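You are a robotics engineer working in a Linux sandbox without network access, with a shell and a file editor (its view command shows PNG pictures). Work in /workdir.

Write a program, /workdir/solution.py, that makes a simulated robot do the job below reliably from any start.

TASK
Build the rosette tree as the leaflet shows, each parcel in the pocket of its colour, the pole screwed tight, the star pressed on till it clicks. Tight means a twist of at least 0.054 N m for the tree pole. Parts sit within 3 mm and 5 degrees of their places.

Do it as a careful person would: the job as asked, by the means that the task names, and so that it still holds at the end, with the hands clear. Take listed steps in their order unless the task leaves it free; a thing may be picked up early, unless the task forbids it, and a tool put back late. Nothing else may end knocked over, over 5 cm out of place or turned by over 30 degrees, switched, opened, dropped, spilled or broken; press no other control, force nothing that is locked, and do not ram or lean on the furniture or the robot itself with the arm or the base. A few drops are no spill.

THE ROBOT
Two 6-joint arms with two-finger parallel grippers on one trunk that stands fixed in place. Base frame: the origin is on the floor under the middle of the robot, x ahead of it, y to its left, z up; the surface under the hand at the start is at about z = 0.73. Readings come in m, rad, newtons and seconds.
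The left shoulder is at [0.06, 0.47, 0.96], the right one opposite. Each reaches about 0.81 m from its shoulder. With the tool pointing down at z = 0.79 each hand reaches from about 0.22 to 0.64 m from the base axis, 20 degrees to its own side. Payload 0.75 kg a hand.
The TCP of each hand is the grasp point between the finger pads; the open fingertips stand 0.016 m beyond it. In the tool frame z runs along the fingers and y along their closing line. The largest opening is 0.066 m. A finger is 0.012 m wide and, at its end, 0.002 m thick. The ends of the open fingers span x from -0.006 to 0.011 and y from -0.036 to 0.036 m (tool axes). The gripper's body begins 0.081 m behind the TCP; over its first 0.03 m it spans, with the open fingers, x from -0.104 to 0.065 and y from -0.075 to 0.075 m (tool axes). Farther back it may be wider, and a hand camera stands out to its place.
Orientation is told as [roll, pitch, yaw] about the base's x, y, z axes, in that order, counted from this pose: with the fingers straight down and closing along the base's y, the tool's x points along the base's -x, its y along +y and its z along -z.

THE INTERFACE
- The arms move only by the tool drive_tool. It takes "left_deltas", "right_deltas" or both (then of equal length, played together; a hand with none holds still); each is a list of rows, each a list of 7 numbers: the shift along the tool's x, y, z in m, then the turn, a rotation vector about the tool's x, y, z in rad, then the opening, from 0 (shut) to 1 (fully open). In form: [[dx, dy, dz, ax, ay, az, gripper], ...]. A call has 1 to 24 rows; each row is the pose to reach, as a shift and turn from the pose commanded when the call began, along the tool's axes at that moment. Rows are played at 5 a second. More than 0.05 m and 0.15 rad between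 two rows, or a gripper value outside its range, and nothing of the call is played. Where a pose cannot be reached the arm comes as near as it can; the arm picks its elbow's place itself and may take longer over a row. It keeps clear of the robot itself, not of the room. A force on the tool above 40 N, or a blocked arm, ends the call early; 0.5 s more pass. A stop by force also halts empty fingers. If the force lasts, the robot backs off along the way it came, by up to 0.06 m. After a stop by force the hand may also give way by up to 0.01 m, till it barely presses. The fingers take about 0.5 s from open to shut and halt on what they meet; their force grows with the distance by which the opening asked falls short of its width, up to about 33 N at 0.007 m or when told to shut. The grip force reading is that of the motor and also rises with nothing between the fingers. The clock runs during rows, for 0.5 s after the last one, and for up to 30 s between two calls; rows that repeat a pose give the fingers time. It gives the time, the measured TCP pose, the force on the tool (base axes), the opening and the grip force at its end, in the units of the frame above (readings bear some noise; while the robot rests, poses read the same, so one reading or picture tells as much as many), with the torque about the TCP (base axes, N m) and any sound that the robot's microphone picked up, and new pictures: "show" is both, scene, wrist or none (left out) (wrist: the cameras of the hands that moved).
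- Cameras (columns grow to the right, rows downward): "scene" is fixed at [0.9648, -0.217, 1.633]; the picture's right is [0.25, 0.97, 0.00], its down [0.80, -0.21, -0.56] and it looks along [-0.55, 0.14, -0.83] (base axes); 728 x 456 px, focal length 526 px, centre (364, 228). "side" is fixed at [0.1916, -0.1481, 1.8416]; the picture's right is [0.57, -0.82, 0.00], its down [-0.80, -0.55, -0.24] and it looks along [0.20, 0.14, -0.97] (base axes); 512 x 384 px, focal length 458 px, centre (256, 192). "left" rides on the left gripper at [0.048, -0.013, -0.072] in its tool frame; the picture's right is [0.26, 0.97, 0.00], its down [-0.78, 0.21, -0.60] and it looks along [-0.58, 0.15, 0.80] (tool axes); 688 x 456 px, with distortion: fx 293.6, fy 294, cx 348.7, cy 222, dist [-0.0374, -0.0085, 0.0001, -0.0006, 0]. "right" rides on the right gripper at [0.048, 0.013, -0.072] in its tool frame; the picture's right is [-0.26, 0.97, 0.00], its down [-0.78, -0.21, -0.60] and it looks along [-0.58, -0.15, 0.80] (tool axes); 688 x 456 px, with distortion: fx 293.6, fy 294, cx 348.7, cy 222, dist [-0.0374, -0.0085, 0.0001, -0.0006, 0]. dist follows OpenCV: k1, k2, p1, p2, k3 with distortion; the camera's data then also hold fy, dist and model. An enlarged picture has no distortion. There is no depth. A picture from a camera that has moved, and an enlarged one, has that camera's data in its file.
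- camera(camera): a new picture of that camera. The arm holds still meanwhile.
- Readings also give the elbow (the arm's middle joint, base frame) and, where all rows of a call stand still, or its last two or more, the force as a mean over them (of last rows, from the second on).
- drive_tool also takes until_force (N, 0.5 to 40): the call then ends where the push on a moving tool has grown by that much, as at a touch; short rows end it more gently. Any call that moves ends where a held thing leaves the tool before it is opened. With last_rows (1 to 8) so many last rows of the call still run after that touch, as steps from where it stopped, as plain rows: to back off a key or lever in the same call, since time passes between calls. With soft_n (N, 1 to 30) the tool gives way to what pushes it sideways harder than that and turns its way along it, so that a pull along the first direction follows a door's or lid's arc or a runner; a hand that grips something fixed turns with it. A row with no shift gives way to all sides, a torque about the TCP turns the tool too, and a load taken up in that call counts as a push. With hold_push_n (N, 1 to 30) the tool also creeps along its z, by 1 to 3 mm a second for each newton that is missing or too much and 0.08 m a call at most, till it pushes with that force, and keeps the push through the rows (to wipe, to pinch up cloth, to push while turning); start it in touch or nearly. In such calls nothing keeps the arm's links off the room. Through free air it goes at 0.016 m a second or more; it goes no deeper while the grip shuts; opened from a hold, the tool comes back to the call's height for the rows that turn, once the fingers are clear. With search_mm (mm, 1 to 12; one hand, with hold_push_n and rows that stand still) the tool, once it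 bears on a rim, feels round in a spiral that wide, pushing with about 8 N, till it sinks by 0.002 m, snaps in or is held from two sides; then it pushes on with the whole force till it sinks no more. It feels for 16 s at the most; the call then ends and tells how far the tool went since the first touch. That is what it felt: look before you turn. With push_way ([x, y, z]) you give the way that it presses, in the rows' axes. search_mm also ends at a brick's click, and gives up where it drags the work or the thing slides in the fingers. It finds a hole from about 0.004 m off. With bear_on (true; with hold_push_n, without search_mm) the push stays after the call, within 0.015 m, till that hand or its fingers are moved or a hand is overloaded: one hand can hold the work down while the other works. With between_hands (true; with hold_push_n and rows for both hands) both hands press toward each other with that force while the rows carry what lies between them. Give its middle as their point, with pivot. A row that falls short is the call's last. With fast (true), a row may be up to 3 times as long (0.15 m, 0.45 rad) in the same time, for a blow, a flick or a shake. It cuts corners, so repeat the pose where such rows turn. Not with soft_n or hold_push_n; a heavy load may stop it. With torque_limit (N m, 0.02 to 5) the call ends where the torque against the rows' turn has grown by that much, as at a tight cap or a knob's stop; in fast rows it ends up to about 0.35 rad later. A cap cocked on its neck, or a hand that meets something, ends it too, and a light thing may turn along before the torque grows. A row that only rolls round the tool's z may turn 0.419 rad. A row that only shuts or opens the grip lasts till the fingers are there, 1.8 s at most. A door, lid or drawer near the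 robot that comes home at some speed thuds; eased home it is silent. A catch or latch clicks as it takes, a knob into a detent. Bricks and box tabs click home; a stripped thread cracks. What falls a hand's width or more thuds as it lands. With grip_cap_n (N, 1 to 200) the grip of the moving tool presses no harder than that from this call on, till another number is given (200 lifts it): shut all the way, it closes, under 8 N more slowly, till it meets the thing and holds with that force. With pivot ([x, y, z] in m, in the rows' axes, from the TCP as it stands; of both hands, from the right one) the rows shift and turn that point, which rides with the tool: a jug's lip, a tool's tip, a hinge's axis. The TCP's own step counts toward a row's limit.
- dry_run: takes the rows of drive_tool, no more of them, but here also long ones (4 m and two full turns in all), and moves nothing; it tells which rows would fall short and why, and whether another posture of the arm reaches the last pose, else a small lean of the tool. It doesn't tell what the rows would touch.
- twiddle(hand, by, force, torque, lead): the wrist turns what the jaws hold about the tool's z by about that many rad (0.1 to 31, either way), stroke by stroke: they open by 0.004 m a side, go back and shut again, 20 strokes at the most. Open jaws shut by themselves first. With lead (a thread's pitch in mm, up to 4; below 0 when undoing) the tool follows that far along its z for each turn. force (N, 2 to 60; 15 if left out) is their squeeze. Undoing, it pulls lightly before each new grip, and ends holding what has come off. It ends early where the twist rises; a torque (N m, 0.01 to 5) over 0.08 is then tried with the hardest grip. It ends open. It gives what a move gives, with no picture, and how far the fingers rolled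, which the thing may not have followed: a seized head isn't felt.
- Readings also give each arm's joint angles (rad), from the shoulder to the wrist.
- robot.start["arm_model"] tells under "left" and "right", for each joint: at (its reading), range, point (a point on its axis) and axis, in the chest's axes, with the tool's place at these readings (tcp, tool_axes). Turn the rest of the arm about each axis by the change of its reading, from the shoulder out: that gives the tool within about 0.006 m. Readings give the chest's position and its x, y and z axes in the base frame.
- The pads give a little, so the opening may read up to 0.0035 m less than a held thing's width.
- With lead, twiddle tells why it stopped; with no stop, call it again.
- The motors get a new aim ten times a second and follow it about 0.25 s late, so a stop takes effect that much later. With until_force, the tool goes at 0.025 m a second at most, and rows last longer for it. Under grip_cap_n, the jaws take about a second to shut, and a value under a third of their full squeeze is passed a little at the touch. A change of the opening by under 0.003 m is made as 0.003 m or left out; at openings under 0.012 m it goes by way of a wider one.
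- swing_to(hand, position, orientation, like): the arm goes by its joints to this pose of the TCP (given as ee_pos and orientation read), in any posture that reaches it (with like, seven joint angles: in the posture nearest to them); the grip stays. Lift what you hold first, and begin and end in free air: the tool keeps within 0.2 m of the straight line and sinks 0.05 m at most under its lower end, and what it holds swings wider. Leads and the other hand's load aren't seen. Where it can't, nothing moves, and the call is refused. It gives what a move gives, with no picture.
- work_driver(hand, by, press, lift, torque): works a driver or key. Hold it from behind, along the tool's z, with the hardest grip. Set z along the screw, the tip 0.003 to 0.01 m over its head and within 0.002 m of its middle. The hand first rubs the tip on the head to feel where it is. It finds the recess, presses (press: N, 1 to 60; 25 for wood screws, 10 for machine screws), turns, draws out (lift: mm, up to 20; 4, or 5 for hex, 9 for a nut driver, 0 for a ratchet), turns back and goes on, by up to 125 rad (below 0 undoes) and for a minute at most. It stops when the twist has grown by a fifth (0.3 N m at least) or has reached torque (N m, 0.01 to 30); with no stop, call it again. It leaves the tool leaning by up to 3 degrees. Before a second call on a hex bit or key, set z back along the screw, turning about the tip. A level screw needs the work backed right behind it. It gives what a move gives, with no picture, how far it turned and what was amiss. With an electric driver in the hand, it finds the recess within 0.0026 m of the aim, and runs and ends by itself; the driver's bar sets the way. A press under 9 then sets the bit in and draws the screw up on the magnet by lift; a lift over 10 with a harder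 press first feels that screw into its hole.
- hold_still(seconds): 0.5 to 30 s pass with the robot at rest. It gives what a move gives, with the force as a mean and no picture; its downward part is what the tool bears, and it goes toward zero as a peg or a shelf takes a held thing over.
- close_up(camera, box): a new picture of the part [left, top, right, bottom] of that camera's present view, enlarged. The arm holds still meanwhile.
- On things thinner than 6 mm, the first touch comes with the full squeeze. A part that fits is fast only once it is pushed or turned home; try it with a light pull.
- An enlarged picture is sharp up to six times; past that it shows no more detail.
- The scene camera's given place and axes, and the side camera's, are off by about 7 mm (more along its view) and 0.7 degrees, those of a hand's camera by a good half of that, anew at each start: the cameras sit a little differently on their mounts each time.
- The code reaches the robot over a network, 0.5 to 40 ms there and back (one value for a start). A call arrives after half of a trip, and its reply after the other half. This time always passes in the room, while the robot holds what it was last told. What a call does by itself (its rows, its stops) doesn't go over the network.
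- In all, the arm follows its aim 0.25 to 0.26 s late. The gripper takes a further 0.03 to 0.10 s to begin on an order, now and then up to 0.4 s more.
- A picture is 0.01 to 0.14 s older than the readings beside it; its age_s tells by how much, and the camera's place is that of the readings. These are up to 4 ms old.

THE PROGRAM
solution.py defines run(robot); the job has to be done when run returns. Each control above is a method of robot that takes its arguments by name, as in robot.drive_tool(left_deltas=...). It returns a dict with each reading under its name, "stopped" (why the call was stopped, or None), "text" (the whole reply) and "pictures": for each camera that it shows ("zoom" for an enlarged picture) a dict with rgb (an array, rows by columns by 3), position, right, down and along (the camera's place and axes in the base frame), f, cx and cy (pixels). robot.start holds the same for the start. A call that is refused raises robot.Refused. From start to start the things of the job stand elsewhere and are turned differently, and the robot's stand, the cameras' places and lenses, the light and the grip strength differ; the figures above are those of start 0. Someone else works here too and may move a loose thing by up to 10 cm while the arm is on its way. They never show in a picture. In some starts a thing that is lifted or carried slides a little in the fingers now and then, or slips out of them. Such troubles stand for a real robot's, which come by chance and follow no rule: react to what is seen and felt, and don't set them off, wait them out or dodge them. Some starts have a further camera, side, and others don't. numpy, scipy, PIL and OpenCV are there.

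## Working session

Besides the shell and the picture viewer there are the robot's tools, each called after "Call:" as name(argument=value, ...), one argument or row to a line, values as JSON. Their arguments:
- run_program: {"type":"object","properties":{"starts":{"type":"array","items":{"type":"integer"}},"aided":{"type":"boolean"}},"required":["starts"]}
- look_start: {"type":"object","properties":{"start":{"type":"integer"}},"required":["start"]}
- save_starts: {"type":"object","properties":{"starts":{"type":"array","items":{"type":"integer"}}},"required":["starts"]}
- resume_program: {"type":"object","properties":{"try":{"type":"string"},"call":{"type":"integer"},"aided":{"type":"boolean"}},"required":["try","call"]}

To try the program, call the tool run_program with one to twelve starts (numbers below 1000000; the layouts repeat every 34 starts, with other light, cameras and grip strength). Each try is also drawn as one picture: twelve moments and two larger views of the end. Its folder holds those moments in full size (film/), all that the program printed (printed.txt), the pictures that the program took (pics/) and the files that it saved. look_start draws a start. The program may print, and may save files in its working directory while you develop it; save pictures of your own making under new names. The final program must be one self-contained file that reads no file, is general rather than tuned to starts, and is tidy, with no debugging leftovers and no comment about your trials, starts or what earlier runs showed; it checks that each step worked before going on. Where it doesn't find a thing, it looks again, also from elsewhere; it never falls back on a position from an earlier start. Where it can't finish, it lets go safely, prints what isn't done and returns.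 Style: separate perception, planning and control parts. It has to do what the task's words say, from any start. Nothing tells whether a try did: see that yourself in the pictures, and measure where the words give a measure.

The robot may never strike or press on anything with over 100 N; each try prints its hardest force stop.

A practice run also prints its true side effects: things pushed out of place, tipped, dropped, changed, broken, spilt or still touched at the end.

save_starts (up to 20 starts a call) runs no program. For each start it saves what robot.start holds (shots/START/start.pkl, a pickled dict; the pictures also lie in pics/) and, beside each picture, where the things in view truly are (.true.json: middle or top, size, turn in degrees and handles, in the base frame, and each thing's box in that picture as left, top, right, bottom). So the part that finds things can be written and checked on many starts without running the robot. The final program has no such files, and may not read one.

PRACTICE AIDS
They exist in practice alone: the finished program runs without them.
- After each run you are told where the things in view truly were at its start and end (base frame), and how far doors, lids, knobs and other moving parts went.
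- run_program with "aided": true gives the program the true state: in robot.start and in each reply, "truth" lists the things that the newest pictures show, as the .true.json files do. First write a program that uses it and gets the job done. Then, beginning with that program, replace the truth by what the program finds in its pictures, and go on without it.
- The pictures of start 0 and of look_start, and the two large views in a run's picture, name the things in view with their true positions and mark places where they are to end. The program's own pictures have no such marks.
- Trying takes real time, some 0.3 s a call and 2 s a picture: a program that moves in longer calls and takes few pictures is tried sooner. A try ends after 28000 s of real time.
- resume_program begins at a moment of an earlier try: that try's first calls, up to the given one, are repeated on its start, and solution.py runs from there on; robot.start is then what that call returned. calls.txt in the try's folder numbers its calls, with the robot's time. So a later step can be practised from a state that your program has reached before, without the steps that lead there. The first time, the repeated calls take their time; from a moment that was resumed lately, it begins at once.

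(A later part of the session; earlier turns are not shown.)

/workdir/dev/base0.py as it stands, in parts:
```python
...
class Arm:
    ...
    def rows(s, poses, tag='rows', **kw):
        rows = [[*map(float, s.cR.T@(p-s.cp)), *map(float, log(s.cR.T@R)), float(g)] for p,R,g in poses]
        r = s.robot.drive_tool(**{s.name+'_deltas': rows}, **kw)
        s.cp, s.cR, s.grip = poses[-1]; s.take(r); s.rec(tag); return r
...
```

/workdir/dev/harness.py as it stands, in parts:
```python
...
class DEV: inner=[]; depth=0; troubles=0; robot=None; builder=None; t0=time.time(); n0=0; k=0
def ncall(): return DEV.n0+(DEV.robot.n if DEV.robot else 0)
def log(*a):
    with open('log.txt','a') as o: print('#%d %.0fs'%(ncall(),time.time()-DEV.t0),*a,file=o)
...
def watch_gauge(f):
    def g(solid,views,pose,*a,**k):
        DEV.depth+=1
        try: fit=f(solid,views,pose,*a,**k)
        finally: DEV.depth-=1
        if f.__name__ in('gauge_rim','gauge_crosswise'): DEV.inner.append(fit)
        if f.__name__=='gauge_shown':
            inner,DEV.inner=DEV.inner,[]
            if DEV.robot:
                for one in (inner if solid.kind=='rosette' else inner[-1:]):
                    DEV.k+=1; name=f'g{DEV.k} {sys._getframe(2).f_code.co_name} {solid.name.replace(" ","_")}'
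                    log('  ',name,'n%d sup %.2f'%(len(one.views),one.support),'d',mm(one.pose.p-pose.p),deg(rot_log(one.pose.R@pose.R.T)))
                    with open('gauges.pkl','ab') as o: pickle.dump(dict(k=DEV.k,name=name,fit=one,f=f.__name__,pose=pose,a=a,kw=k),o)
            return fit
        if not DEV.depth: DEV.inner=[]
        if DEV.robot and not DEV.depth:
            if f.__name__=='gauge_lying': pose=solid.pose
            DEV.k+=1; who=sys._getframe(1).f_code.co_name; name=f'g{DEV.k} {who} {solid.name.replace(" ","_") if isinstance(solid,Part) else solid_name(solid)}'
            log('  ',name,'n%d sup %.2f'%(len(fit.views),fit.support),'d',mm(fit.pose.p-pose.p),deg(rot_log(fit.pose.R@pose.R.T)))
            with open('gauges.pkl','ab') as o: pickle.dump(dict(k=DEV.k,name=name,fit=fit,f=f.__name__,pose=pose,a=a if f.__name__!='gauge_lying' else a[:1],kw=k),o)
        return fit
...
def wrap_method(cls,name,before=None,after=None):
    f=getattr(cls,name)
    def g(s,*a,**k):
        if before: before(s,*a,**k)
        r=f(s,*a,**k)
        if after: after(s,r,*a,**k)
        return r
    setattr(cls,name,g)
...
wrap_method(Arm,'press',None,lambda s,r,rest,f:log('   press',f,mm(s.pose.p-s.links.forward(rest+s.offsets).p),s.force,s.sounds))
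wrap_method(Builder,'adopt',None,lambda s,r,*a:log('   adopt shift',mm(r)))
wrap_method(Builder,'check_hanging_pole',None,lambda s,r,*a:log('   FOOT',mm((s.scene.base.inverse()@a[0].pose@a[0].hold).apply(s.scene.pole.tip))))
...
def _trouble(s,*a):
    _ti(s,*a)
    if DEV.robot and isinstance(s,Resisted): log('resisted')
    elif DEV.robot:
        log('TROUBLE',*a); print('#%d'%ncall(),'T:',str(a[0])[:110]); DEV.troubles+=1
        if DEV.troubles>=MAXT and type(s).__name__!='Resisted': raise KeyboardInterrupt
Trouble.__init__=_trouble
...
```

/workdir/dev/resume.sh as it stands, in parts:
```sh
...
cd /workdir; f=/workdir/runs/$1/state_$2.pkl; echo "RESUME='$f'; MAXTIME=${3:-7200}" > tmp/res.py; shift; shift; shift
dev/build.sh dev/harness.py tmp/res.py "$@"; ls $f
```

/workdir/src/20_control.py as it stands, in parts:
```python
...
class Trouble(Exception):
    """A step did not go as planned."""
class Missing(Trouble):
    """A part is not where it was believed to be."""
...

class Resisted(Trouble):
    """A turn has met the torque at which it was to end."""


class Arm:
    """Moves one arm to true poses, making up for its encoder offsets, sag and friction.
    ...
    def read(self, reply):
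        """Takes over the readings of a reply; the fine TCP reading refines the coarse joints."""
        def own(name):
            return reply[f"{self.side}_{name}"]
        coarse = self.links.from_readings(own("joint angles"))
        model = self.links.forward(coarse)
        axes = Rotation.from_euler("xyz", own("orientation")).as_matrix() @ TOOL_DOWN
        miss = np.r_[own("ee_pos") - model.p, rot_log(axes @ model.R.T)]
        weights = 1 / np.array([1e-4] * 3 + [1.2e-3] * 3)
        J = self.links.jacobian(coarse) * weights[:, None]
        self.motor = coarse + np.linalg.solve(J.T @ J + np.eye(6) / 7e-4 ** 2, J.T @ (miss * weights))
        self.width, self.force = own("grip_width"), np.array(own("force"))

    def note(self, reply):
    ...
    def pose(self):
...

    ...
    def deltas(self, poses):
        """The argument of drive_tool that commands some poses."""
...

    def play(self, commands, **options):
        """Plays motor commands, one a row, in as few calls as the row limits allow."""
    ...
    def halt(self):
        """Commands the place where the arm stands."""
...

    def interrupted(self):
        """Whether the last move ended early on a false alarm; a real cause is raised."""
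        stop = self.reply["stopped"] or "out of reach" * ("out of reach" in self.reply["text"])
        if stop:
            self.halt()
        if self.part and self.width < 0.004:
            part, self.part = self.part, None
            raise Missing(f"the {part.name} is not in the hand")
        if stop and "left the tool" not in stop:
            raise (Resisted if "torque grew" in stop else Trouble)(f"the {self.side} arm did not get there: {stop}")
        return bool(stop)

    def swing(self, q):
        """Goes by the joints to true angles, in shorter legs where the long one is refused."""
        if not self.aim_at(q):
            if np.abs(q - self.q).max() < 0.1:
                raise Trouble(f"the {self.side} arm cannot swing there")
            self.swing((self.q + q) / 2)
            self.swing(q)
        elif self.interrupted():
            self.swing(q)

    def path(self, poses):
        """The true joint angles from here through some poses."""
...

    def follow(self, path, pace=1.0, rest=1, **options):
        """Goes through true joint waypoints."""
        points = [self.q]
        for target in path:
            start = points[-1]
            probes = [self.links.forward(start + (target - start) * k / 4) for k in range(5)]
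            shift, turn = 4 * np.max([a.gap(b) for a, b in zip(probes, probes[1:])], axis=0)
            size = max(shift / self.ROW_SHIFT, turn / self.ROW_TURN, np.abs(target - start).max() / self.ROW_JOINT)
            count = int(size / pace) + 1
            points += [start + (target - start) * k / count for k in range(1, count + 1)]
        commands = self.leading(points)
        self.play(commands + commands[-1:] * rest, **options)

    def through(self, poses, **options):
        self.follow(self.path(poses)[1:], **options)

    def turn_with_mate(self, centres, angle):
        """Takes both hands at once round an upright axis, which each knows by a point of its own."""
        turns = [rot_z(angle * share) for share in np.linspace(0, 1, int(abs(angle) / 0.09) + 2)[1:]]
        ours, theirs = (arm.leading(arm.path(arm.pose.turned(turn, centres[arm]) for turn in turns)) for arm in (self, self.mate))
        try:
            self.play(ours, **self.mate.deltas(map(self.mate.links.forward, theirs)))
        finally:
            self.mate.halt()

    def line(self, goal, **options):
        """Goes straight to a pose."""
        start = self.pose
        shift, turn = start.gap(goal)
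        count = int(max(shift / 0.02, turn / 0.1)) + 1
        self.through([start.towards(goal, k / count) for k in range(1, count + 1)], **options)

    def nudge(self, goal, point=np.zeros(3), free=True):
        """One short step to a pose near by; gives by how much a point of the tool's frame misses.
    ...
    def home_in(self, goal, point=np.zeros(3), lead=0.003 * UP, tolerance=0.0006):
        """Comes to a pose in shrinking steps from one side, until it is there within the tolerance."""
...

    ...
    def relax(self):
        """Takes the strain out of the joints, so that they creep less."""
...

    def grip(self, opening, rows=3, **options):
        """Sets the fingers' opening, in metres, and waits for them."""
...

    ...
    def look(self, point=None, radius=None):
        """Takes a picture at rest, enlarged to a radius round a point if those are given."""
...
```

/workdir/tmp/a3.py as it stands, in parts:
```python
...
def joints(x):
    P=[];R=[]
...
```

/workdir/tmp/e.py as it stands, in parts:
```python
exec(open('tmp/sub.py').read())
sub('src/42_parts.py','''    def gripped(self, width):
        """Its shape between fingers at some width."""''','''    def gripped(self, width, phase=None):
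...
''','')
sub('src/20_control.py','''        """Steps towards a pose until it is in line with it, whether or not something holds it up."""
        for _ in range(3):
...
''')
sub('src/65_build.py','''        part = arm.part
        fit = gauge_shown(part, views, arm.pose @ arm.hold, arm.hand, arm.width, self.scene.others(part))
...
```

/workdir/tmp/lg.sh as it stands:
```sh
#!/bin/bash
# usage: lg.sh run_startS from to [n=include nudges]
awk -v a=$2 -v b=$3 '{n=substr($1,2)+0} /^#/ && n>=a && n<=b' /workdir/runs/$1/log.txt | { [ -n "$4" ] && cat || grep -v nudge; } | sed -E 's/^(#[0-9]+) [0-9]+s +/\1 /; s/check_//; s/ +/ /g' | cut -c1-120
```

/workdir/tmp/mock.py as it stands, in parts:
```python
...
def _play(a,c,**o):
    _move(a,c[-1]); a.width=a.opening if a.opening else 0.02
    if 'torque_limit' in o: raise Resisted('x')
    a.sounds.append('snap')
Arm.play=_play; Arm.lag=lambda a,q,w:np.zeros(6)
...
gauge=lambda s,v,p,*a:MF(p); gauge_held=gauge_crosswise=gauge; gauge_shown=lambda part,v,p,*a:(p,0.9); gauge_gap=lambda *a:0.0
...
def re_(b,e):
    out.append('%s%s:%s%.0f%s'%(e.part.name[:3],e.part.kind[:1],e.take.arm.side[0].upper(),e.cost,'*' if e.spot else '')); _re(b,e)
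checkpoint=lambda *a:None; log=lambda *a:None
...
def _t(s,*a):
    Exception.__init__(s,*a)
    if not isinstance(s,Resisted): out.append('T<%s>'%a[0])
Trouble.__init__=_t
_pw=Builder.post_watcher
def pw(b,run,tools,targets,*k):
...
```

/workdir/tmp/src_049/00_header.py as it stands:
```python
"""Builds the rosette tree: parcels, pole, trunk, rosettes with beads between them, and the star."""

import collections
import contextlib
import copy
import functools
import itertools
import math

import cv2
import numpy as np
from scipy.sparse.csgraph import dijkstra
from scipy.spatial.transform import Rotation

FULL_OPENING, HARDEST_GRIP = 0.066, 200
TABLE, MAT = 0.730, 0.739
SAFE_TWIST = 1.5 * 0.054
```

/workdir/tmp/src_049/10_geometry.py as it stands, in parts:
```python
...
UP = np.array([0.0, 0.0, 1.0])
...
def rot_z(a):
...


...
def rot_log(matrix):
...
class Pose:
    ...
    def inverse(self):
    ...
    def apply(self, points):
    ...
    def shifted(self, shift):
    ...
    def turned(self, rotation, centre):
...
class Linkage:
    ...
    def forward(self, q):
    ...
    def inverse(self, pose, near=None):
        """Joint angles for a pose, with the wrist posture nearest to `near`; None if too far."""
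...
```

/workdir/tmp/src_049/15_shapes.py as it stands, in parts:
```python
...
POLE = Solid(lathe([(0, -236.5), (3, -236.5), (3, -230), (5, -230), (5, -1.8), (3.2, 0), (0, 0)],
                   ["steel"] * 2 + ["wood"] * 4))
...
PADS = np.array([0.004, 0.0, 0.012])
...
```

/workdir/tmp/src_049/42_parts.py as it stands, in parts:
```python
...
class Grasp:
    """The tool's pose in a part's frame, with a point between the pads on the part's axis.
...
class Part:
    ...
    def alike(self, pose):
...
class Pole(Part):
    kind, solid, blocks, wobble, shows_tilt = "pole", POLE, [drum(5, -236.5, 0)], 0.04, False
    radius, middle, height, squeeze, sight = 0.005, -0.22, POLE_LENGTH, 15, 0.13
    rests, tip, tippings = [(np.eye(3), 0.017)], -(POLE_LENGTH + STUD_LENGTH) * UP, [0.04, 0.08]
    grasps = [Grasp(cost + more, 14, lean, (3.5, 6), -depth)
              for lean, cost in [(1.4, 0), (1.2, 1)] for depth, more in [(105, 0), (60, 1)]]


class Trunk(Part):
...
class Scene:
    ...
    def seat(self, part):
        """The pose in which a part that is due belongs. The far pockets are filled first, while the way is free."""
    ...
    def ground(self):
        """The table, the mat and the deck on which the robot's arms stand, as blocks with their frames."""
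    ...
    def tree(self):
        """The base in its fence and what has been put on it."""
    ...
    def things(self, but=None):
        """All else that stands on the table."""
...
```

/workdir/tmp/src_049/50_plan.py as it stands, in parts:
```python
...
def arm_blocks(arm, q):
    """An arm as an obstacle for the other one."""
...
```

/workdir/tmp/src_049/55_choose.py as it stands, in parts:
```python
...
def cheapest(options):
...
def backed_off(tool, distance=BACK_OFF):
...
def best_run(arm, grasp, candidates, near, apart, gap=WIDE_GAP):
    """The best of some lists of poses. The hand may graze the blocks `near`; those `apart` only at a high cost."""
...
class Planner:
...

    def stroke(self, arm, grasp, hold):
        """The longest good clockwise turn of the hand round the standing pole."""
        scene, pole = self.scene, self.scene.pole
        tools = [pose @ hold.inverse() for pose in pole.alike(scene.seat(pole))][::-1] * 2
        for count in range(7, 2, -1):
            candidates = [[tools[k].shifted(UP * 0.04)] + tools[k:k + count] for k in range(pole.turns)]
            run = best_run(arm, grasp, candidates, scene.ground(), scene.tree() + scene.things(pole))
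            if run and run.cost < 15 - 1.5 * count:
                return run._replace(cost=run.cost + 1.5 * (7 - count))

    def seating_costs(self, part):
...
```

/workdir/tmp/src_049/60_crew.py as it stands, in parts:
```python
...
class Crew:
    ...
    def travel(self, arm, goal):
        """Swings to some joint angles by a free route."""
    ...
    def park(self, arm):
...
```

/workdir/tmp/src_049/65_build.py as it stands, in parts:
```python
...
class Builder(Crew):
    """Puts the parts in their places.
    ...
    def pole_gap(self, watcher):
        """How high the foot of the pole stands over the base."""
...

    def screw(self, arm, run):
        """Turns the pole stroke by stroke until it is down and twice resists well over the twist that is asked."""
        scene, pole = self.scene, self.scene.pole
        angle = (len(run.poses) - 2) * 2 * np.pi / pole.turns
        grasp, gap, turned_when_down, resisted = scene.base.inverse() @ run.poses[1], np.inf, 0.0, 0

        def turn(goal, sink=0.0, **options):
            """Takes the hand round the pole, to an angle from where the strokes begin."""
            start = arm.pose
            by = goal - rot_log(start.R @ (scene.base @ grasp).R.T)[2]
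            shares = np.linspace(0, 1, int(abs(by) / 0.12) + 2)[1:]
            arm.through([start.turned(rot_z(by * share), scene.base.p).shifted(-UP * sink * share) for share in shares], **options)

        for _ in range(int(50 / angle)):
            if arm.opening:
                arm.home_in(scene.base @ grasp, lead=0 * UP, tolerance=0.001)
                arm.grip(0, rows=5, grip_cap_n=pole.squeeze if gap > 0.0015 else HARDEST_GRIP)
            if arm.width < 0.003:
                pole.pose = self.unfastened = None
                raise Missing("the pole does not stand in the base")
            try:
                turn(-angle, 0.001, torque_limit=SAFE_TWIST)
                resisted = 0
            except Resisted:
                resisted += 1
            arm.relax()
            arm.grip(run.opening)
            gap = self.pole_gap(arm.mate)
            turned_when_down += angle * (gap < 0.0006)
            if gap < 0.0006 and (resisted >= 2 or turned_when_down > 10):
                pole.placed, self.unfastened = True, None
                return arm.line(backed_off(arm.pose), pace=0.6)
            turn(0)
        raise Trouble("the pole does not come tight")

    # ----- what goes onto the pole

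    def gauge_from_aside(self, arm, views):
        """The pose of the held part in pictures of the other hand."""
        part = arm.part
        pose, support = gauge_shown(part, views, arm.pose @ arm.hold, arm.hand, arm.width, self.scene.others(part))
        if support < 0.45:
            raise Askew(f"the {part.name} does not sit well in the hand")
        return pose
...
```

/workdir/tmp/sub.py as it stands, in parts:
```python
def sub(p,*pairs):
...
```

View /workdir/tmp/a.png

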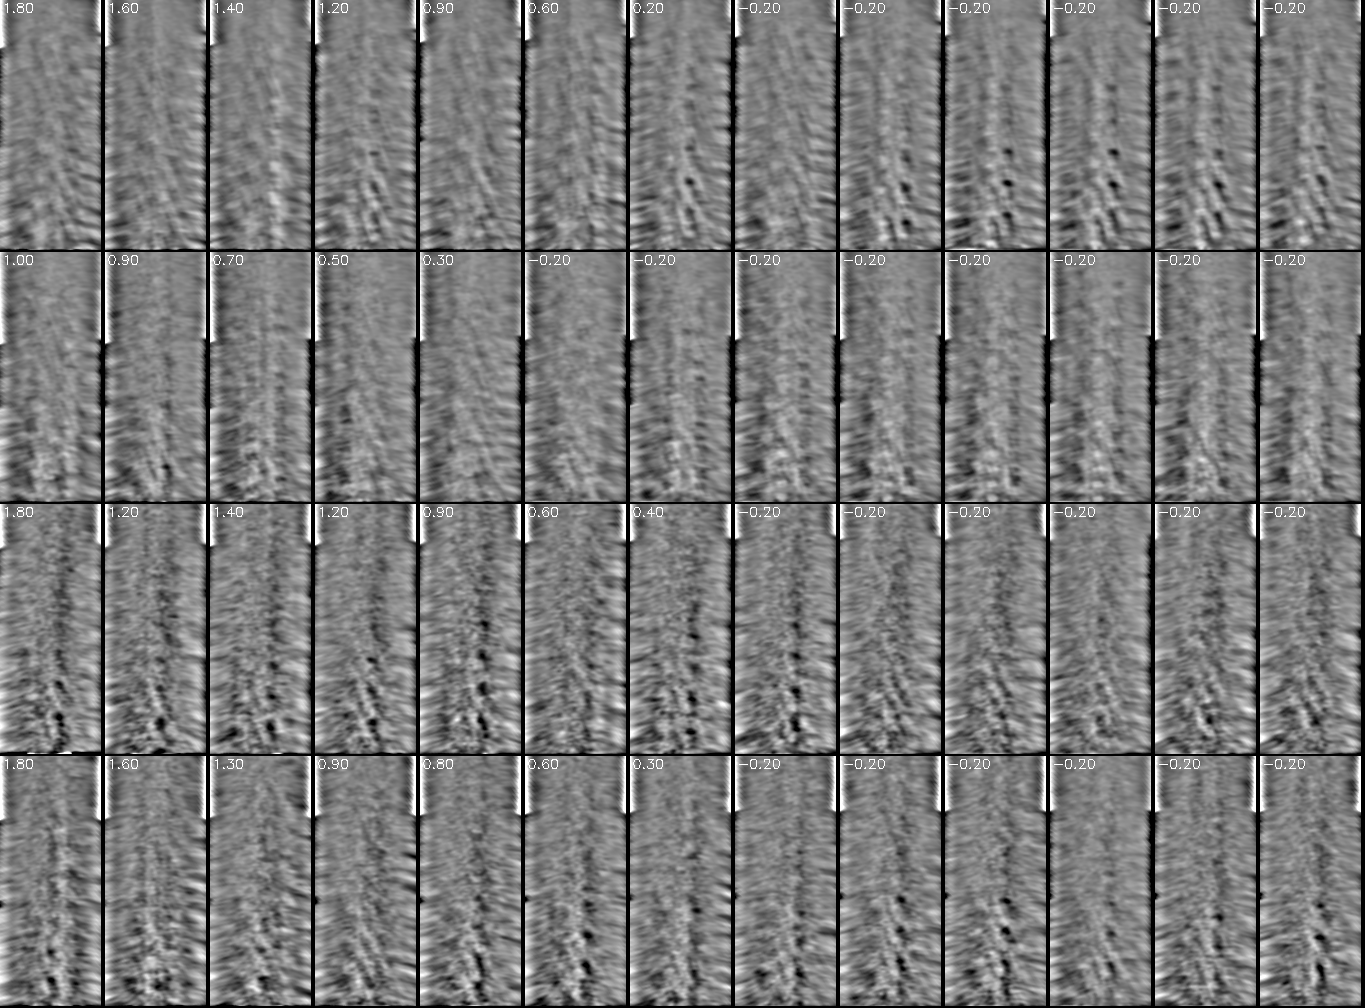

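```bash
cd /workdir && python3 - <<'P'
exec(open('tmp/sub.py').read())
sub('src/00_header.py','SAFE_TWIST = 1.5 * 0.054\n','SAFE_TWIST, PAD_FRICTION = 1.5 * 0.054, 0.35\n')
sub('src/20_control.py',
'''class Resisted(Trouble):
    """A turn has met the torque at which it was to end."""


''','',
'''raise (Resisted if "torque grew" in stop else Trouble)(f"the''','''raise Trouble(f"the''',
'''        self.width, self.force = own("grip_width"), np.array(own("force"))
''','''        self.width, self.squeeze, self.force = own("grip_width"), own("grasp_force"), np.array(own("force"))
''',
'''    def follow(self, path, pace=1.0, rest=1, **options):
        """Goes through true joint waypoints."""
        points = [self.q]
        for target in path:
''','''    def through(self, poses, pace=1.0):
        """Goes through some poses in even rows."""
        points = [self.q]
        for target in self.path(poses)[1:]:
''',
'''        self.play(commands + commands[-1:] * rest, **options)

    def through(self, poses, **options):
        self.follow(self.path(poses)[1:], **options)
''','''        self.play(commands + commands[-1:])
''',
'''        try:
            self.play(ours, **self.mate.deltas(map(self.mate.links.forward, theirs)))
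        finally:
            self.mate.halt()
''','''        rows = [self.mate.links.forward(command) for command in theirs]
        try:
            self.play(ours, **self.mate.deltas(rows))
        except Trouble:
            self.mate.halt()
            raise
        self.mate.aim, self.mate.aim_joints, self.mate.rested = rows[-1], theirs[-1], False
''',
'''    def line(self, goal, **options):''','''    def line(self, goal, pace):''',
'''for k in range(1, count + 1)], **options)

    def nudge''','''for k in range(1, count + 1)], pace)

    def nudge''')
sub('src/42_parts.py',
'''for depth, more in [(105, 0), (60, 1)]]
''','''for depth, more in [(105, 0), (60, 1)]]
    twin_grasps = [Grasp(0, 14, 1.4, (3.5, 6), -depth) for depth in (25, 105)]
''')
sub('src/55_choose.py',
'''    def stroke(self, arm, grasp, hold):
        """The longest good clockwise turn of the hand round the standing pole."""
        scene, pole = self.scene, self.scene.pole
        tools = [pose @ hold.inverse() for pose in pole.alike(scene.seat(pole))][::-1] * 2
        for count in range(7, 2, -1):
            candidates = [[tools[k].shifted(UP * 0.04)] + tools[k:k + count] for k in range(pole.turns)]
            run = best_run(arm, grasp, candidates, scene.ground(), scene.tree() + scene.things(pole))
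            if run and run.cost < 15 - 1.5 * count:
                return run._replace(cost=run.cost + 1.5 * (7 - count))
''','''    def arcs(self, hold, count):
        """All clockwise series of so many tool poses round the standing pole."""
        pole = self.scene.pole
        tools = [pose @ hold.inverse() for pose in pole.alike(self.scene.seat(pole))][::-1] * 2
        return [tools[k:k + count] for k in range(pole.turns)]

    def stroke(self, arm, grasp, hold):
        """The longest good turn of one hand round the standing pole."""
        scene = self.scene
        for count in range(7, 2, -1):
            candidates = [[arc[0].shifted(UP * 0.04), *arc] for arc in self.arcs(hold, count)]
            run = best_run(arm, grasp, candidates, scene.ground(), scene.tree() + scene.things(scene.pole))
            if run and run.cost < 15 - 1.5 * count:
                return run._replace(cost=run.cost + 1.5 * (7 - count))

    def twin_stroke(self):
        """The runs for a short turn of both hands at once round the standing pole; none if there is no room for it."""
        scene, pairs = self.scene, []
        for arms, grasps in itertools.product(itertools.permutations(self.arms), itertools.permutations(scene.pole.twin_grasps)):
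            runs, apart = [], scene.tree() + scene.things(scene.pole)
            for arm, grasp in zip(arms, grasps):
                candidates = [[backed_off(arc[0]), *arc, backed_off(arc[-1])] for arc in self.arcs(grasp.pose.inverse(), 3)]
                if run := best_run(arm, grasp, candidates, scene.ground(), apart):
                    runs, apart = runs + [run], apart + [shape for q in run.joints for shape in arm_blocks(arm, q)]
            pairs += [runs] * (len(runs) == 2)
        return min(pairs, key=lambda runs: runs[0].cost + runs[1].cost, default=[])
''')
s=open('src/65_build.py').read()
i=s.index('    def screw(self'); j=s.index('    # ----- what goes onto the pole')
s=s[:i]+'''    def screw(self, arm, run):
        """Turns the pole stroke by stroke until it is down and has been turned well beyond that; then tightens it."""
        scene, pole = self.scene, self.scene.pole
        angle = (len(run.poses) - 2) * 2 * np.pi / pole.turns
        grasp, gap, turned_when_down = scene.base.inverse() @ run.poses[1], np.inf, 0.0

        def turn(goal, sink=0.0):
            """Takes the hand round the pole, to an angle from where the strokes begin."""
            start = arm.pose
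            by = goal - rot_log(start.R @ (scene.base @ grasp).R.T)[2]
            shares = np.linspace(0, 1, int(abs(by) / 0.12) + 2)[1:]
            arm.through([start.turned(rot_z(by * share), scene.base.p).shifted(-UP * sink * share) for share in shares])

        for _ in range(int(50 / angle)):
            if arm.opening:
                arm.home_in(scene.base @ grasp, lead=0 * UP, tolerance=0.001)
                arm.grip(0, rows=5, grip_cap_n=pole.squeeze if gap > 0.0015 else HARDEST_GRIP)
            if arm.width < 0.003:
                pole.pose = self.unfastened = None
                raise Missing("the pole does not stand in the base")
            turn(-angle, 0.001)
            arm.relax()
            arm.grip(run.opening)
            gap = self.pole_gap(arm.mate)
            turned_when_down += angle * (gap < 0.0006)
            if gap < 0.0006 and turned_when_down > 9:
                arm.line(backed_off(arm.pose), pace=0.6)
                return self.tighten()
            turn(0)
        raise Trouble("the pole does not screw down")

    def reach_round_pole(self, run):
        """Brings a hand's open fingers round the standing pole; gives the pole's top as that hand sees it."""
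        arm, top = run.arm, self.scene.pole.pose
        arm.grip(run.opening)
        self.travel(arm, run.joints[0])
        view = arm.look(run.poses[1].apply(PADS), 0.05)
        fit = gauge(POLE, [view], top, [0.004, 0.004, 0.0005] + [0.001] * 3, 0.012, arm.mate.hand)
        if fit.support < 0.5:
            raise Trouble("the pole is not where it was seen")
        tool = run.poses[1].shifted(fit.pose.p - top.p)
        arm.line(tool, pace=0.6)
        arm.home_in(tool, lead=0 * UP, tolerance=0.001)
        return fit.pose.p

    def tighten(self):
        """Turns the pole with both hands until their pads slip, for one hand's slip at little more than the twist asked."""
        pole, runs = self.scene.pole, self.planner.twin_stroke()
        if runs:
            for arm in self.arms.values():
                self.park(arm)
            centres = {run.arm: self.reach_round_pole(run) for run in runs}
            for arm in centres:
                arm.grip(0, rows=6, grip_cap_n=HARDEST_GRIP)
            arm.turn_with_mate(centres, -2 * 2 * np.pi / pole.turns)
            twist = PAD_FRICTION * pole.radius * sum(arm.squeeze for arm in centres if arm.width > 0.003)
            for run in runs:
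                run.arm.grip(run.opening)
            for arm in centres:
                arm.line(backed_off(arm.pose), pace=0.6)
            if twist < SAFE_TWIST:
                raise Trouble("the hands have no firm hold of the pole")
        pole.placed, self.unfastened = True, None

'''+s[j:]
open('src/65_build.py','w').write(s)
sub('dev/harness.py',"    if DEV.robot and isinstance(s,Resisted): log('resisted')\n    elif DEV.robot:","    if DEV.robot:"," and type(s).__name__!='Resisted'","",
"wrap_method(Builder,'adopt'","wrap_method(Arm,'turn_with_mate',None,lambda s,r,*a:log('   TWIN',s.squeeze,s.mate.squeeze,s.width,s.mate.width,s.sounds,s.mate.sounds))\nwrap_method(Planner,'twin_stroke',None,lambda s,r:DEV.robot and (log('   twin',[(x.arm.side,round(x.cost,1)) for x in r]),r or print('NO TWIN')))\nwrap_method(Arm,'note',lambda s,r:'heard' in r['text'] and 'snap' not in r['text'] and print('#%d'%ncall(),[l for l in r['text'].splitlines() if l.startswith('heard')]))\nwrap_method(Builder,'adopt'")
sub('tmp/mock.py',"    if 'torque_limit' in o: raise Resisted('x')\n","    a.squeeze=33\n","    if not isinstance(s,Resisted): out.append","    out.append",
"_pw=Builder.post_watcher","""_ts=Planner.twin_stroke
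def ts(p):
    r=_ts(p); print('   twin',p.scene.base.p[:2],[(x.arm.side,round(x.cost,1),round(np.degrees(math.atan2(x.poses[1].R[1,2],x.poses[1].R[0,2]))),round(x.poses[1].p[2],2)) for x in r]); return r
Planner.twin_stroke=ts
_pw=Builder.post_watcher""")
P
grep -n "\.line(" src/*.py | grep -v pace; grep -n "follow\|Resisted" src/*.py; dev/build.sh; (OMP_NUM_THREADS=1 python3 tmp/mock.py 0 1 2 3 4 5 6 7 > tmp/m1.txt 2>&1 &  OMP_NUM_THREADS=1 python3 tmp/mock.py 8 9 10 11 12 15 16 17 18 > tmp/m2.txt 2>&1; wait); cat tmp/m1.txt tmp/m2.txt
```

```text
src/35_fit.py:20:    """A solid's outline in one view: pixels, their normals, and how they follow a change of pose."""
   twin [ 0.5248 -0.0622] [('left', np.float64(0.0), -45, np.float64(0.89)), ('right', np.float64(0.2), 90, np.float64(0.97))]
0 left 0 calls 960 cpu 55 sep 41 85 dist 15 41 foot [[55, 40, 20]] 
   twin [ 0.4708 -0.1065] [('left', np.float64(0.0), -59, np.float64(0.89)), ('right', np.float64(0.2), 91, np.float64(0.97))]
1 left 0 calls 967 cpu 65 sep 41 86 dist 15 41 foot [[58, 40, 26]] redp:R7
   twin [ 0.5227 -0.0101] [('left', np.float64(0.0), -45, np.float64(0.89)), ('right', np.float64(0.2), 90, np.float64(0.97))]
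2 left 0 calls 1007 cpu 61 sep 42 86 dist 15 27 foot [[84, 40, 20]] blup:R10*
   twin [ 0.5211 -0.0111] [('left', np.float64(0.0), -45, np.float64(0.89)), ('right', np.float64(0.2), 90, np.float64(0.97))]
3 left 0 calls 969 cpu 57 sep 42 86 dist 15 27 foot [[85, 40, 20]] 
   twin [ 0.471  -0.1606] [('left', np.float64(5.9), -61, np.float64(0.97)), ('right', np.float64(0.3), 120, np.float64(0.89))]
4 left 0 calls 1043 cpu 61 sep 42 86 dist 20 41 foot [[71, 40, 26]] brot:L4* giar:L5* redb:L4*
   twin [ 0.4705 -0.0665] [('left', np.float64(0.0), -46, np.float64(0.89)), ('right', np.float64(0.2), 104, np.float64(0.97))]
5 left 0 calls 1031 cpu 82 sep 56 86 dist 15 41 foot [[84, 40, 20]] redb:R10* redp:R9*
   twin [ 0.5274 -0.1561] []
6 left 0 calls 991 cpu 51 sep 43 57 dist 20 41 foot [[57, 40, 33]] redb:R7* Tm0.009 giar:L4* litr:L4*
   twin [ 0.5242 -0.2112] []
7 left 0 calls 973 cpu 37 sep 29 57 dist 20 40 foot [[57, 40, 40]] brot:R5 giar:L5* redb:L4*
   twin [ 0.5221 -0.0092] [('left', np.float64(0.0), -45, np.float64(0.89)), ('right', np.float64(0.2), 90, np.float64(0.97))]
8 left 0 calls 1000 cpu 76 sep 42 86 dist 15 27 foot [[84, 40, 20]] blup:R39*
   twin [ 0.4782 -0.0574] [('left', np.float64(0.0), -45, np.float64(0.89)), ('right', np.float64(0.2), 105, np.float64(0.97))]
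9 left 0 calls 964 cpu 60 sep 56 86 dist 15 41 foot [[85, 40, 20]] 
   twin [ 0.4709 -0.0585] [('left', np.float64(0.0), -45, np.float64(0.89)), ('right', np.float64(0.2), 105, np.float64(0.97))]
10 left 0 calls 997 cpu 69 sep 56 86 dist 15 41 foot [[71, 40, 20]] gols:R10*
   twin [ 0.5202 -0.0101] [('left', np.float64(0.0), -45, np.float64(0.89)), ('right', np.float64(0.2), 90, np.float64(0.97))]
11 left 0 calls 973 cpu 57 sep 42 86 dist 15 27 foot [[85, 40, 20]] 
   twin [ 0.5223 -0.1122] [('left', np.float64(0.4), -46, np.float64(0.89)), ('right', np.float64(0.2), 104, np.float64(0.97))]
12 left 0 calls 1005 cpu 66 sep 42 86 dist 15 41 foot [[43, 40, 26]] redb:R8* brot:L5 giar:L5 redb:L4*
   twin [ 0.5179 -0.061 ] [('left', np.float64(0.0), -45, np.float64(0.89)), ('right', np.float64(0.2), 105, np.float64(0.97))]
15 left 0 calls 953 cpu 54 sep 41 86 dist 15 41 foot [[57, 40, 20]] 
   twin [ 0.4787 -0.0606] [('left', np.float64(0.0), -45, np.float64(0.89)), ('right', np.float64(0.2), 105, np.float64(0.97))]
16 left 0 calls 958 cpu 61 sep 56 86 dist 15 41 foot [[85, 40, 20]] 
   twin [ 0.5187 -0.1158] [('left', np.float64(0.4), -46, np.float64(0.89)), ('right', np.float64(0.2), 104, np.float64(0.97))]
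17 left 0 calls 1001 cpu 62 sep 41 86 dist 15 41 foot [[43, 40, 26]] redb:R6* giar:L5 redb:L4* gols:R7
   twin [0.5665 0.0339] [('left', np.float64(0.1), -61, np.float64(0.97)), ('right', np.float64(0.8), 74, np.float64(0.89))]
18 left 0 calls 989 cpu 55 sep 42 72 dist 20 33 foot [[84, 40, 20]] redp:L9
```

```bash
cd /workdir && python3 - <<'P'
exec(open('tmp/sub.py').read())
sub('src/42_parts.py',
'''    twin_grasps = [Grasp(0, 14, 1.4, (3.5, 6), -depth) for depth in (25, 105)]
''','''    twin_grasps = [[Grasp(cost, 14, lean, (3.5, pad), -depth) for lean, pad, cost in [(1.4, 6, 0), (1.75, 7, 1), (1.6, 11, 3), (1.8, 11, 3)]]
                   for depth in (25, 105)]
''')
sub('src/55_choose.py',
'''        for arms, grasps in itertools.product(itertools.permutations(self.arms), itertools.permutations(scene.pole.twin_grasps)):
            runs, apart = [], scene.tree() + scene.things(scene.pole)
            for arm, grasp in zip(arms, grasps):
                candidates = [[backed_off(arc[0]), *arc, backed_off(arc[-1])] for arc in self.arcs(grasp.pose.inverse(), 3)]
                if run := best_run(arm, grasp, candidates, scene.ground(), apart):
''','''
        def short_stroke(arm, grasp, count):
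            candidates = [[backed_off(arc[0]), *arc, backed_off(arc[-1])] for arc in self.arcs(grasp.pose.inverse(), count)]
            run = best_run(arm, grasp, candidates, scene.ground(), apart)
            return run and run._replace(cost=run.cost + grasp.cost + 5 * (3 - count))

        for arms, levels in itertools.product(itertools.permutations(self.arms), itertools.permutations(scene.pole.twin_grasps)):
            runs, apart = [], scene.tree() + scene.things(scene.pole)
            for arm, grasps in zip(arms, levels):
                if run := cheapest(short_stroke(arm, grasp, count) for grasp in grasps for count in (3, 2)):
''')
sub('src/65_build.py','''arm.turn_with_mate(centres, -2 * 2 * np.pi / pole.turns)''','''arm.turn_with_mate(centres, -min(run.poses[1].gap(run.poses[-2])[1] for run in runs))''')
sub('tmp/mock.py',"round(x.cost,1),","'%.1f l%.2f n%d'%(x.cost,x.grasp.lean,len(x.poses)-2),","round(x.poses[1].p[2],2)) for x in r]); return r","'%.2f'%x.poses[1].p[2]) for x in r],'%.1fs'%(time.process_time()-t0)); return r","    r=_ts(p);","    t0=time.process_time(); r=_ts(p);")
P
dev/build.sh; (OMP_NUM_THREADS=1 python3 tmp/mock.py 4 6  > tmp/m1.txt 2>&1 &  OMP_NUM_THREADS=1 python3 tmp/mock.py 7 12 > tmp/m2.txt 2>&1; wait); cat tmp/m1.txt tmp/m2.txt
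```

```text
   twin [ 0.471  -0.1606] [('left', '1.1 l1.75 n3', -45, '0.96'), ('right', '0.5 l1.40 n3', 120, '0.89')] 0.6s
4 left 0 calls 1042 cpu 58 sep 42 86 dist 20 41 foot [[71, 40, 26]] brot:L4* giar:L5* redb:L4*
   twin [ 0.5274 -0.1561] [('left', '5.9 l1.60 n3', -45, '0.97'), ('right', '0.6 l1.40 n3', 105, '0.89')] 0.5s
6 left 0 calls 1020 cpu 51 sep 43 57 dist 20 41 foot [[57, 40, 33]] redb:R7* Tm0.009 giar:L4* litr:L4*
   twin [ 0.5242 -0.2112] [] 0.4s
7 left 0 calls 973 cpu 38 sep 29 57 dist 20 40 foot [[57, 40, 40]] brot:R5 giar:L5* redb:L4*
   twin [ 0.5223 -0.1122] [('left', '0.4 l1.40 n3', -46, '0.89'), ('right', '0.2 l1.40 n3', 104, '0.97')] 0.7s
12 left 0 calls 1005 cpu 61 sep 42 86 dist 15 41 foot [[43, 40, 26]] redb:R8* brot:L5 giar:L5 redb:L4*
```

```bash
cd /workdir && tmp/lg.sh 049_start52 1660 1745 | cut -c1-130; tmp/lg.sh 049_start1 940 1010 | cut -c1-130
```

```text
#1665 g239 enter tiny_green_rosette n1 sup 0.87 d [1.2 -0.6 -0.5] [0.3 -1.1 4.1]
#1665 ENTRY depth -26.8 off 2.5 tilt 2 slip [-0.1 0.0 -0.4]
#1672 g240 enter tiny_green_rosette n1 sup 0.87 d [-1.7 0.6 0.4] [-0.0 -1.3 3.4]
#1672 ENTRY depth -26.1 off 1.2 tilt 2 slip [-0.0 -0.1 0.3]
#1678 g241 enter tiny_green_rosette n1 sup 0.89 d [-0.6 0.3 -0.0] [0.2 -1.2 -0.9]
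#1678 ENTRY depth -26.0 off 0.3 tilt 1 slip [0.0 0.1 -0.1]
#1681 g242 enter tiny_green_rosette n1 sup 0.89 d [0.9 -0.5 -0.3] [0.2 -1.1 4.2]
#1681 ENTRY depth -26.8 off 0.6 tilt 1 slip [-0.0 0.0 -0.3]
#1686 g243 enter tiny_green_rosette n1 sup 0.85 d [2.5 -1.4 0.2] [0.3 -1.1 2.3]
#1686 ENTRY depth -32.7 off 1.3 tilt 2 slip [-0.0 -0.2 0.3]
#1694 g244 enter tiny_green_rosette n1 sup 0.86 d [-0.6 0.4 0.0] [0.2 -1.3 -0.9]
#1694 ENTRY depth -37.0 off 1.5 tilt 2 slip [0.1 0.2 0.0]
#1702 g245 enter tiny_green_rosette n1 sup 0.86 d [-1.0 0.4 0.2] [0.1 -1.4 -0.9]
#1702 ENTRY depth -45.0 off 2.1 tilt 2 slip [0.0 0.0 0.2]
#1704 TROUBLE the tiny green rosette does not go onto the pole
#1704 RECOVER
#1704 DELIVER tiny green rosette 4
#1710 g246 held tiny_green_rosette n1 sup 0.91 d [-0.2 0.2 -0.3] [0.0 -0.0 -0.0]
#1721 g247 bearings POLE_TOP n1 sup 0.78 d [1.1 -1.0 -0.8] [0.1 -0.1 0.0]
#1721 g248 bearings POLE_TOP n1 sup 0.78 d [0.6 -0.6 -0.1] [-0.0 0.1 0.0]
#1721 g249 watch_entry tiny_green_rosette n1 sup 0.91 d [-0.9 -2.2 0.5] [0.2 -1.2 0.9]
#1721 g250 watch_entry tiny_green_rosette n1 sup 0.83 d [0.1 1.1 0.7] [0.6 -0.7 1.5]
#1721 adopt shift [0.6 -1.3 -0.4]
#1732 g251 enter tiny_green_rosette n1 sup 0.83 d [4.2 -0.8 0.6] [2.5 -1.1 2.5]
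#1732 ENTRY depth 4.5 off 0.7 tilt 2 slip [0.3 0.1 1.4]
#1736 g252 enter tiny_green_rosette n1 sup 0.81 d [1.2 -0.5 -0.5] [2.1 -1.2 4.0]
#1736 ENTRY depth 7.8 off 0.3 tilt 2 slip [-0.0 0.0 -0.2]
#1739 g253 enter tiny_green_rosette n1 sup 0.83 d [1.0 -0.5 -0.4] [2.1 -0.9 -1.0]
#1739 ENTRY depth 11.8 off 1.2 tilt 2 slip [-0.0 -0.1 -0.1]
#1745 g254 lying tiny_green_rosette n1 sup 0.77 d [-0.9 0.2 -0.4] [1.2 -0.6 0.2]
#1745 ERRAND gold star right lean 1.57 cost 3.1 at [456.1 -161.9 748.0] 
#940 g133 enter medium_cream_rosette n1 sup 0.76 d [-0.2 -1.4 0.0] [-0.4 -0.0 -2.1]
#940 ENTRY depth 10.9 off 0.7 tilt 0 slip [-0.0 -0.0 0.3]
#946 g134 lying medium_cream_rosette n1 sup 0.64 d [0.5 0.3 -0.4] [0.1 -0.5 1.9]
#946 ERRAND red bead right lean 0.78 cost 0.2 at [349.9 159.8 743.6] 
#953 g135 lying red_bead n1 sup 0.00 d [-0.4 -0.4 0.3] [0.0 -0.0 0.7]
#953 TROUBLE the red bead is not where it was seen
#953 RECOVER
```

```bash
cd /workdir && tmp/lg.sh 049_start52 1600 1667 n | cut -c1-130
```

```text
#1600 nudge [-0.4 0.2 1.9] step [0.4 -2.3 -7.0 1.6 6.8 -2.5] err [0.9 0.5 -9.3 10.5 10.9 -11.4]
#1601 nudge [1.5 0.3 4.4] step [-1.3 2.9 10.5 -8.6 -12.1 10.3] err [-1.5 -0.5 -8.7 0.8 -0.1 -0.0]
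#1602 nudge [1.3 0.5 3.1] step [1.6 0.0 10.6 -4.8 -1.9 4.2] err [-2.1 0.4 -7.8 7.8 -1.8 -9.2]
#1603 nudge [0.5 0.2 2.7] step [1.9 -0.5 7.9 -6.5 1.5 7.8] err [-0.8 -0.4 -7.2 8.1 3.8 -6.1]
#1605 g230 enter tiny_green_rosette n1 sup 0.87 d [5.0 -1.9 -0.6] [0.5 -1.3 -2.6]
#1605 ENTRY depth -2.5 off 1.1 tilt 2 slip [0.2 0.3 0.3]
#1606 nudge [0.2 0.4 1.8] step [1.2 -2.2 2.3 3.2 2.1 -3.3] err [-1.0 -0.5 -4.5 10.6 0.7 -11.0]
#1607 nudge [1.3 0.1 1.9] step [0.0 3.0 8.1 -9.4 -4.7 10.7] err [-0.1 0.8 -3.0 -10.9 -2.9 8.1]
#1608 nudge [0.2 1.0 2.3] step [1.0 -1.4 5.7 2.7 0.0 0.0] err [0.9 0.3 -5.1 -2.5 0.5 9.4]
#1609 nudge [0.4 0.2 2.1] step [-0.7 -0.4 5.6 0.0 0.0 -6.9] err [0.1 -0.3 -5.0 1.2 2.5 0.0]
#1611 g231 enter tiny_green_rosette n1 sup 0.88 d [0.4 0.1 -0.1] [0.1 -1.1 1.2]
#1611 ENTRY depth -2.5 off 1.5 tilt 1 slip [0.1 0.3 -0.1]
#1612 nudge [-0.0 0.4 -1.0] step [0.4 -3.3 2.7 13.1 2.0 -14.0] err [-0.3 2.4 -2.4 6.2 0.2 -6.5]
#1613 nudge [1.4 -0.5 -0.3] step [-0.7 0.3 5.2 -2.8 -3.7 4.0] err [-2.4 2.8 -4.2 3.2 0.1 -0.9]
#1614 nudge [1.3 0.8 1.9] step [2.4 -2.8 5.1 -4.2 -1.1 2.1] err [-2.2 3.4 -10.9 12.7 0.3 -12.5]
#1615 nudge [1.5 0.8 2.6] step [1.8 -3.1 9.6 -8.7 0.0 8.3] err [-1.7 2.9 -10.6 6.9 0.6 -6.2]
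#1617 g232 enter tiny_green_rosette n1 sup 0.88 d [3.3 -1.7 -0.6] [0.3 -1.2 4.5]
#1617 ENTRY depth -2.9 off 1.7 tilt 2 slip [-0.1 -0.2 -0.0]
#1618 nudge [0.5 -0.1 -0.4] step [1.8 -4.0 4.1 1.3 6.5 -4.6] err [0.1 3.8 -7.4 2.1 7.3 0.8]
#1619 nudge [0.4 0.2 3.6] step [0.0 -1.1 10.8 -4.7 -10.4 2.8] err [-0.5 -0.4 -10.3 8.9 7.7 -9.7]
#1621 g233 enter tiny_green_rosette n1 sup 0.86 d [3.5 -1.6 -0.6] [0.4 -1.2 4.4]
#1621 ENTRY depth -8.2 off 1.3 tilt 2 slip [-0.0 0.0 -0.1]
#1622 nudge [0.3 0.5 2.1] step [0.0 -3.4 3.1 3.3 5.6 -5.2] err [-0.4 0.2 -6.3 8.0 1.6 -5.5]
#1623 nudge [0.8 0.3 -1.8] step [0.0 2.3 10.0 -7.8 -5.3 6.4] err [-0.1 6.9 -8.7 3.4 5.4 -6.7]
#1624 nudge [1.5 1.4 2.9] step [0.0 -5.6 11.8 -6.8 -8.4 10.7] err [-0.5 2.8 -9.0 -1.7 -4.4 3.7]
#1625 nudge [1.5 0.9 3.2] step [1.0 -3.7 11.6 -3.3 1.9 1.6] err [-0.2 2.8 -10.8 -3.8 0.6 0.6]
#1627 g234 enter tiny_green_rosette n1 sup 0.88 d [1.2 -0.7 0.2] [0.1 -1.3 3.9]
#1627 ENTRY depth -12.6 off 2.6 tilt 2 slip [0.0 -0.1 0.4]
#1628 nudge [0.3 0.1 -2.4] step [1.0 -6.6 5.7 7.3 11.2 -9.1] err [-0.5 6.2 -7.7 8.7 7.3 -4.8]
#1629 nudge [0.4 1.8 2.8] step [0.0 -3.3 10.0 -6.9 -9.4 4.0] err [0.0 2.2 -9.7 6.9 -1.2 -4.0]
#1630 nudge [0.6 1.9 1.9] step [0.0 -2.6 10.8 -7.3 0.0 4.4] err [-0.2 2.6 -6.0 0.6 -6.8 -1.0]
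#1631 nudge [1.1 0.1 1.7] step [0.0 -3.0 7.5 -3.0 5.2 3.4] err [0.0 2.3 -7.8 -4.3 4.1 7.3]
#1633 g235 enter tiny_green_rosette n1 sup 0.89 d [2.2 -1.0 -0.4] [0.4 -1.0 -0.5]
#1633 ENTRY depth -12.2 off 1.6 tilt 1 slip [0.0 0.1 -0.1]
#1634 nudge [-0.8 1.3 1.7] step [0.6 -3.9 4.2 10.0 1.4 -10.7] err [2.3 0.7 -6.1 1.7 4.3 0.4]
#1635 nudge [-0.7 1.0 0.8] step [-2.7 0.0 4.4 2.6 -2.7 -4.8] err [0.1 -0.6 -2.4 11.2 -0.3 -11.5]
#1636 nudge [1.6 -0.9 -0.6] step [-0.8 0.5 1.4 -5.8 0.0 5.9] err [-1.0 3.0 -1.9 -11.3 1.3 10.3]
#1637 nudge [-0.3 1.4 2.6] step [1.5 -1.3 9.0 0.9 -6.8 1.5] err [0.7 1.4 -10.6 11.3 5.2 -6.3]
#1638 nudge [1.1 0.4 3.2] step [-1.1 -1.3 9.8 -8.1 -4.7 3.0] err [-1.5 0.9 -10.0 8.1 2.6 -3.1]
#1639 nudge [0.8 0.8 3.7] step [1.5 -1.0 10.2 -8.1 -2.9 3.1] err [-0.6 0.8 -10.4 6.1 2.4 -5.3]
#1641 g236 enter tiny_green_rosette n1 sup 0.88 d [2.6 -1.2 -0.2] [0.3 -1.2 2.1]
#1641 ENTRY depth -13.9 off 1.3 tilt 2 slip [0.0 0.0 0.1]
#1642 nudge [0.2 1.0 2.9] step [1.1 -2.7 1.6 4.1 6.4 -3.6] err [0.9 2.1 -12.1 5.0 7.2 -3.2]
#1643 nudge [1.1 0.3 4.0] step [-1.0 -1.1 9.2 -1.2 -4.2 0.0] err [-1.0 0.6 -11.4 4.7 4.4 -5.6]
#1644 nudge [1.4 0.9 5.0] step [0.8 -0.5 10.8 -2.9 -3.9 3.0] err [-0.9 0.8 -12.5 2.5 1.1 -1.4]
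#1645 nudge [0.3 2.7 -0.9] step [0.7 0.8 18.8 -7.2 -6.9 7.4] err [1.3 10.7 -17.1 11.1 4.2 -12.4]
#1646 nudge [0.3 2.8 1.4] step [-1.5 -9.9 18.0 -10.8 -5.5 12.2] err [1.6 9.4 -21.3 12.9 8.2 -15.2]
#1647 nudge [1.1 2.2 2.2] step [-1.7 -9.2 20.6 -11.8 -7.5 13.9] err [0.5 8.8 -22.0 11.7 8.4 -14.1]
#1649 g237 enter tiny_green_rosette n1 sup 0.87 d [4.7 -2.1 -1.0] [0.4 -1.4 2.8]
#1649 ENTRY depth -17.9 off 3.2 tilt 2 slip [-0.1 0.1 -0.5]
#1650 nudge [1.9 1.1 0.9] step [0.0 -11.0 16.6 -4.9 2.6 3.3] err [-0.0 11.2 -23.0 3.6 12.3 -4.7]
#1651 nudge [1.0 1.8 0.4] step [0.0 -10.4 21.0 -2.8 -9.9 3.8] err [-0.1 10.4 -21.8 15.3 10.2 -18.0]
#1652 nudge [1.7 0.6 1.0] step [-0.3 -10.1 20.4 -10.5 -9.3 13.0] err [-2.2 8.5 -19.9 15.6 9.7 -18.0]
#1653 nudge [1.5 1.5 5.4] step [1.8 -6.9 25.9 -17.8 -15.3 21.5] err [0.8 6.7 -26.5 5.8 13.6 -9.6]
#1654 nudge [2.5 1.5 5.1] step [-0.3 -7.0 27.7 -10.2 -14.3 14.2] err [-1.0 7.3 -24.1 4.3 5.8 -9.2]
#1655 nudge [1.4 2.1 5.0] step [1.1 -7.8 25.6 -6.7 -7.4 11.7] err [1.0 6.5 -23.3 3.7 7.7 -5.5]
#1657 g238 enter tiny_green_rosette n1 sup 0.87 d [2.1 -1.0 0.4] [0.2 -1.3 -0.4]
#1657 ENTRY depth -20.5 off 2.6 tilt 2 slip [0.1 -0.1 0.6]
#1658 nudge [1.7 0.8 3.3] step [-0.4 -8.6 12.2 -1.0 3.1 0.0] err [-1.0 7.7 -24.4 12.1 13.5 -16.3]
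#1659 nudge [1.8 2.0 4.8] step [0.7 -6.4 20.5 -6.2 -9.5 9.6] err [1.2 7.1 -21.7 -4.9 4.7 1.5]
#1660 nudge [1.7 1.8 4.3] step [-0.8 -7.6 23.2 0.8 -5.8 2.7] err [-1.5 6.6 -22.4 13.0 5.0 -6.9]
#1661 nudge [1.8 1.5 6.6] step [0.9 -5.1 28.3 -13.9 -10.5 9.1] err [-1.2 4.3 -24.7 12.7 8.3 -14.2]
#1662 nudge [1.5 1.5 6.7] step [1.1 -4.4 24.9 -12.3 -8.7 13.7] err [-0.9 3.9 -24.6 13.7 9.3 -15.5]
#1663 nudge [1.4 1.4 6.4] step [0.9 -3.9 24.5 -13.2 -9.2 14.9] err [-0.8 3.5 -23.2 12.9 8.8 -15.0]
#1665 g239 enter tiny_green_rosette n1 sup 0.87 d [1.2 -0.6 -0.5] [0.3 -1.1 4.1]
#1665 ENTRY depth -26.8 off 2.5 tilt 2 slip [-0.1 0.0 -0.4]
#1666 nudge [0.7 0.7 0.5] step [0.9 -6.4 6.6 0.0 10.1 0.0] err [-1.0 5.7 -13.4 11.2 7.0 -6.8]
#1667 nudge [0.4 0.8 2.6] step [0.9 -4.5 10.2 -7.6 -3.8 2.0] err [-0.6 1.2 -9.3 8.4 2.7 -4.2]
```

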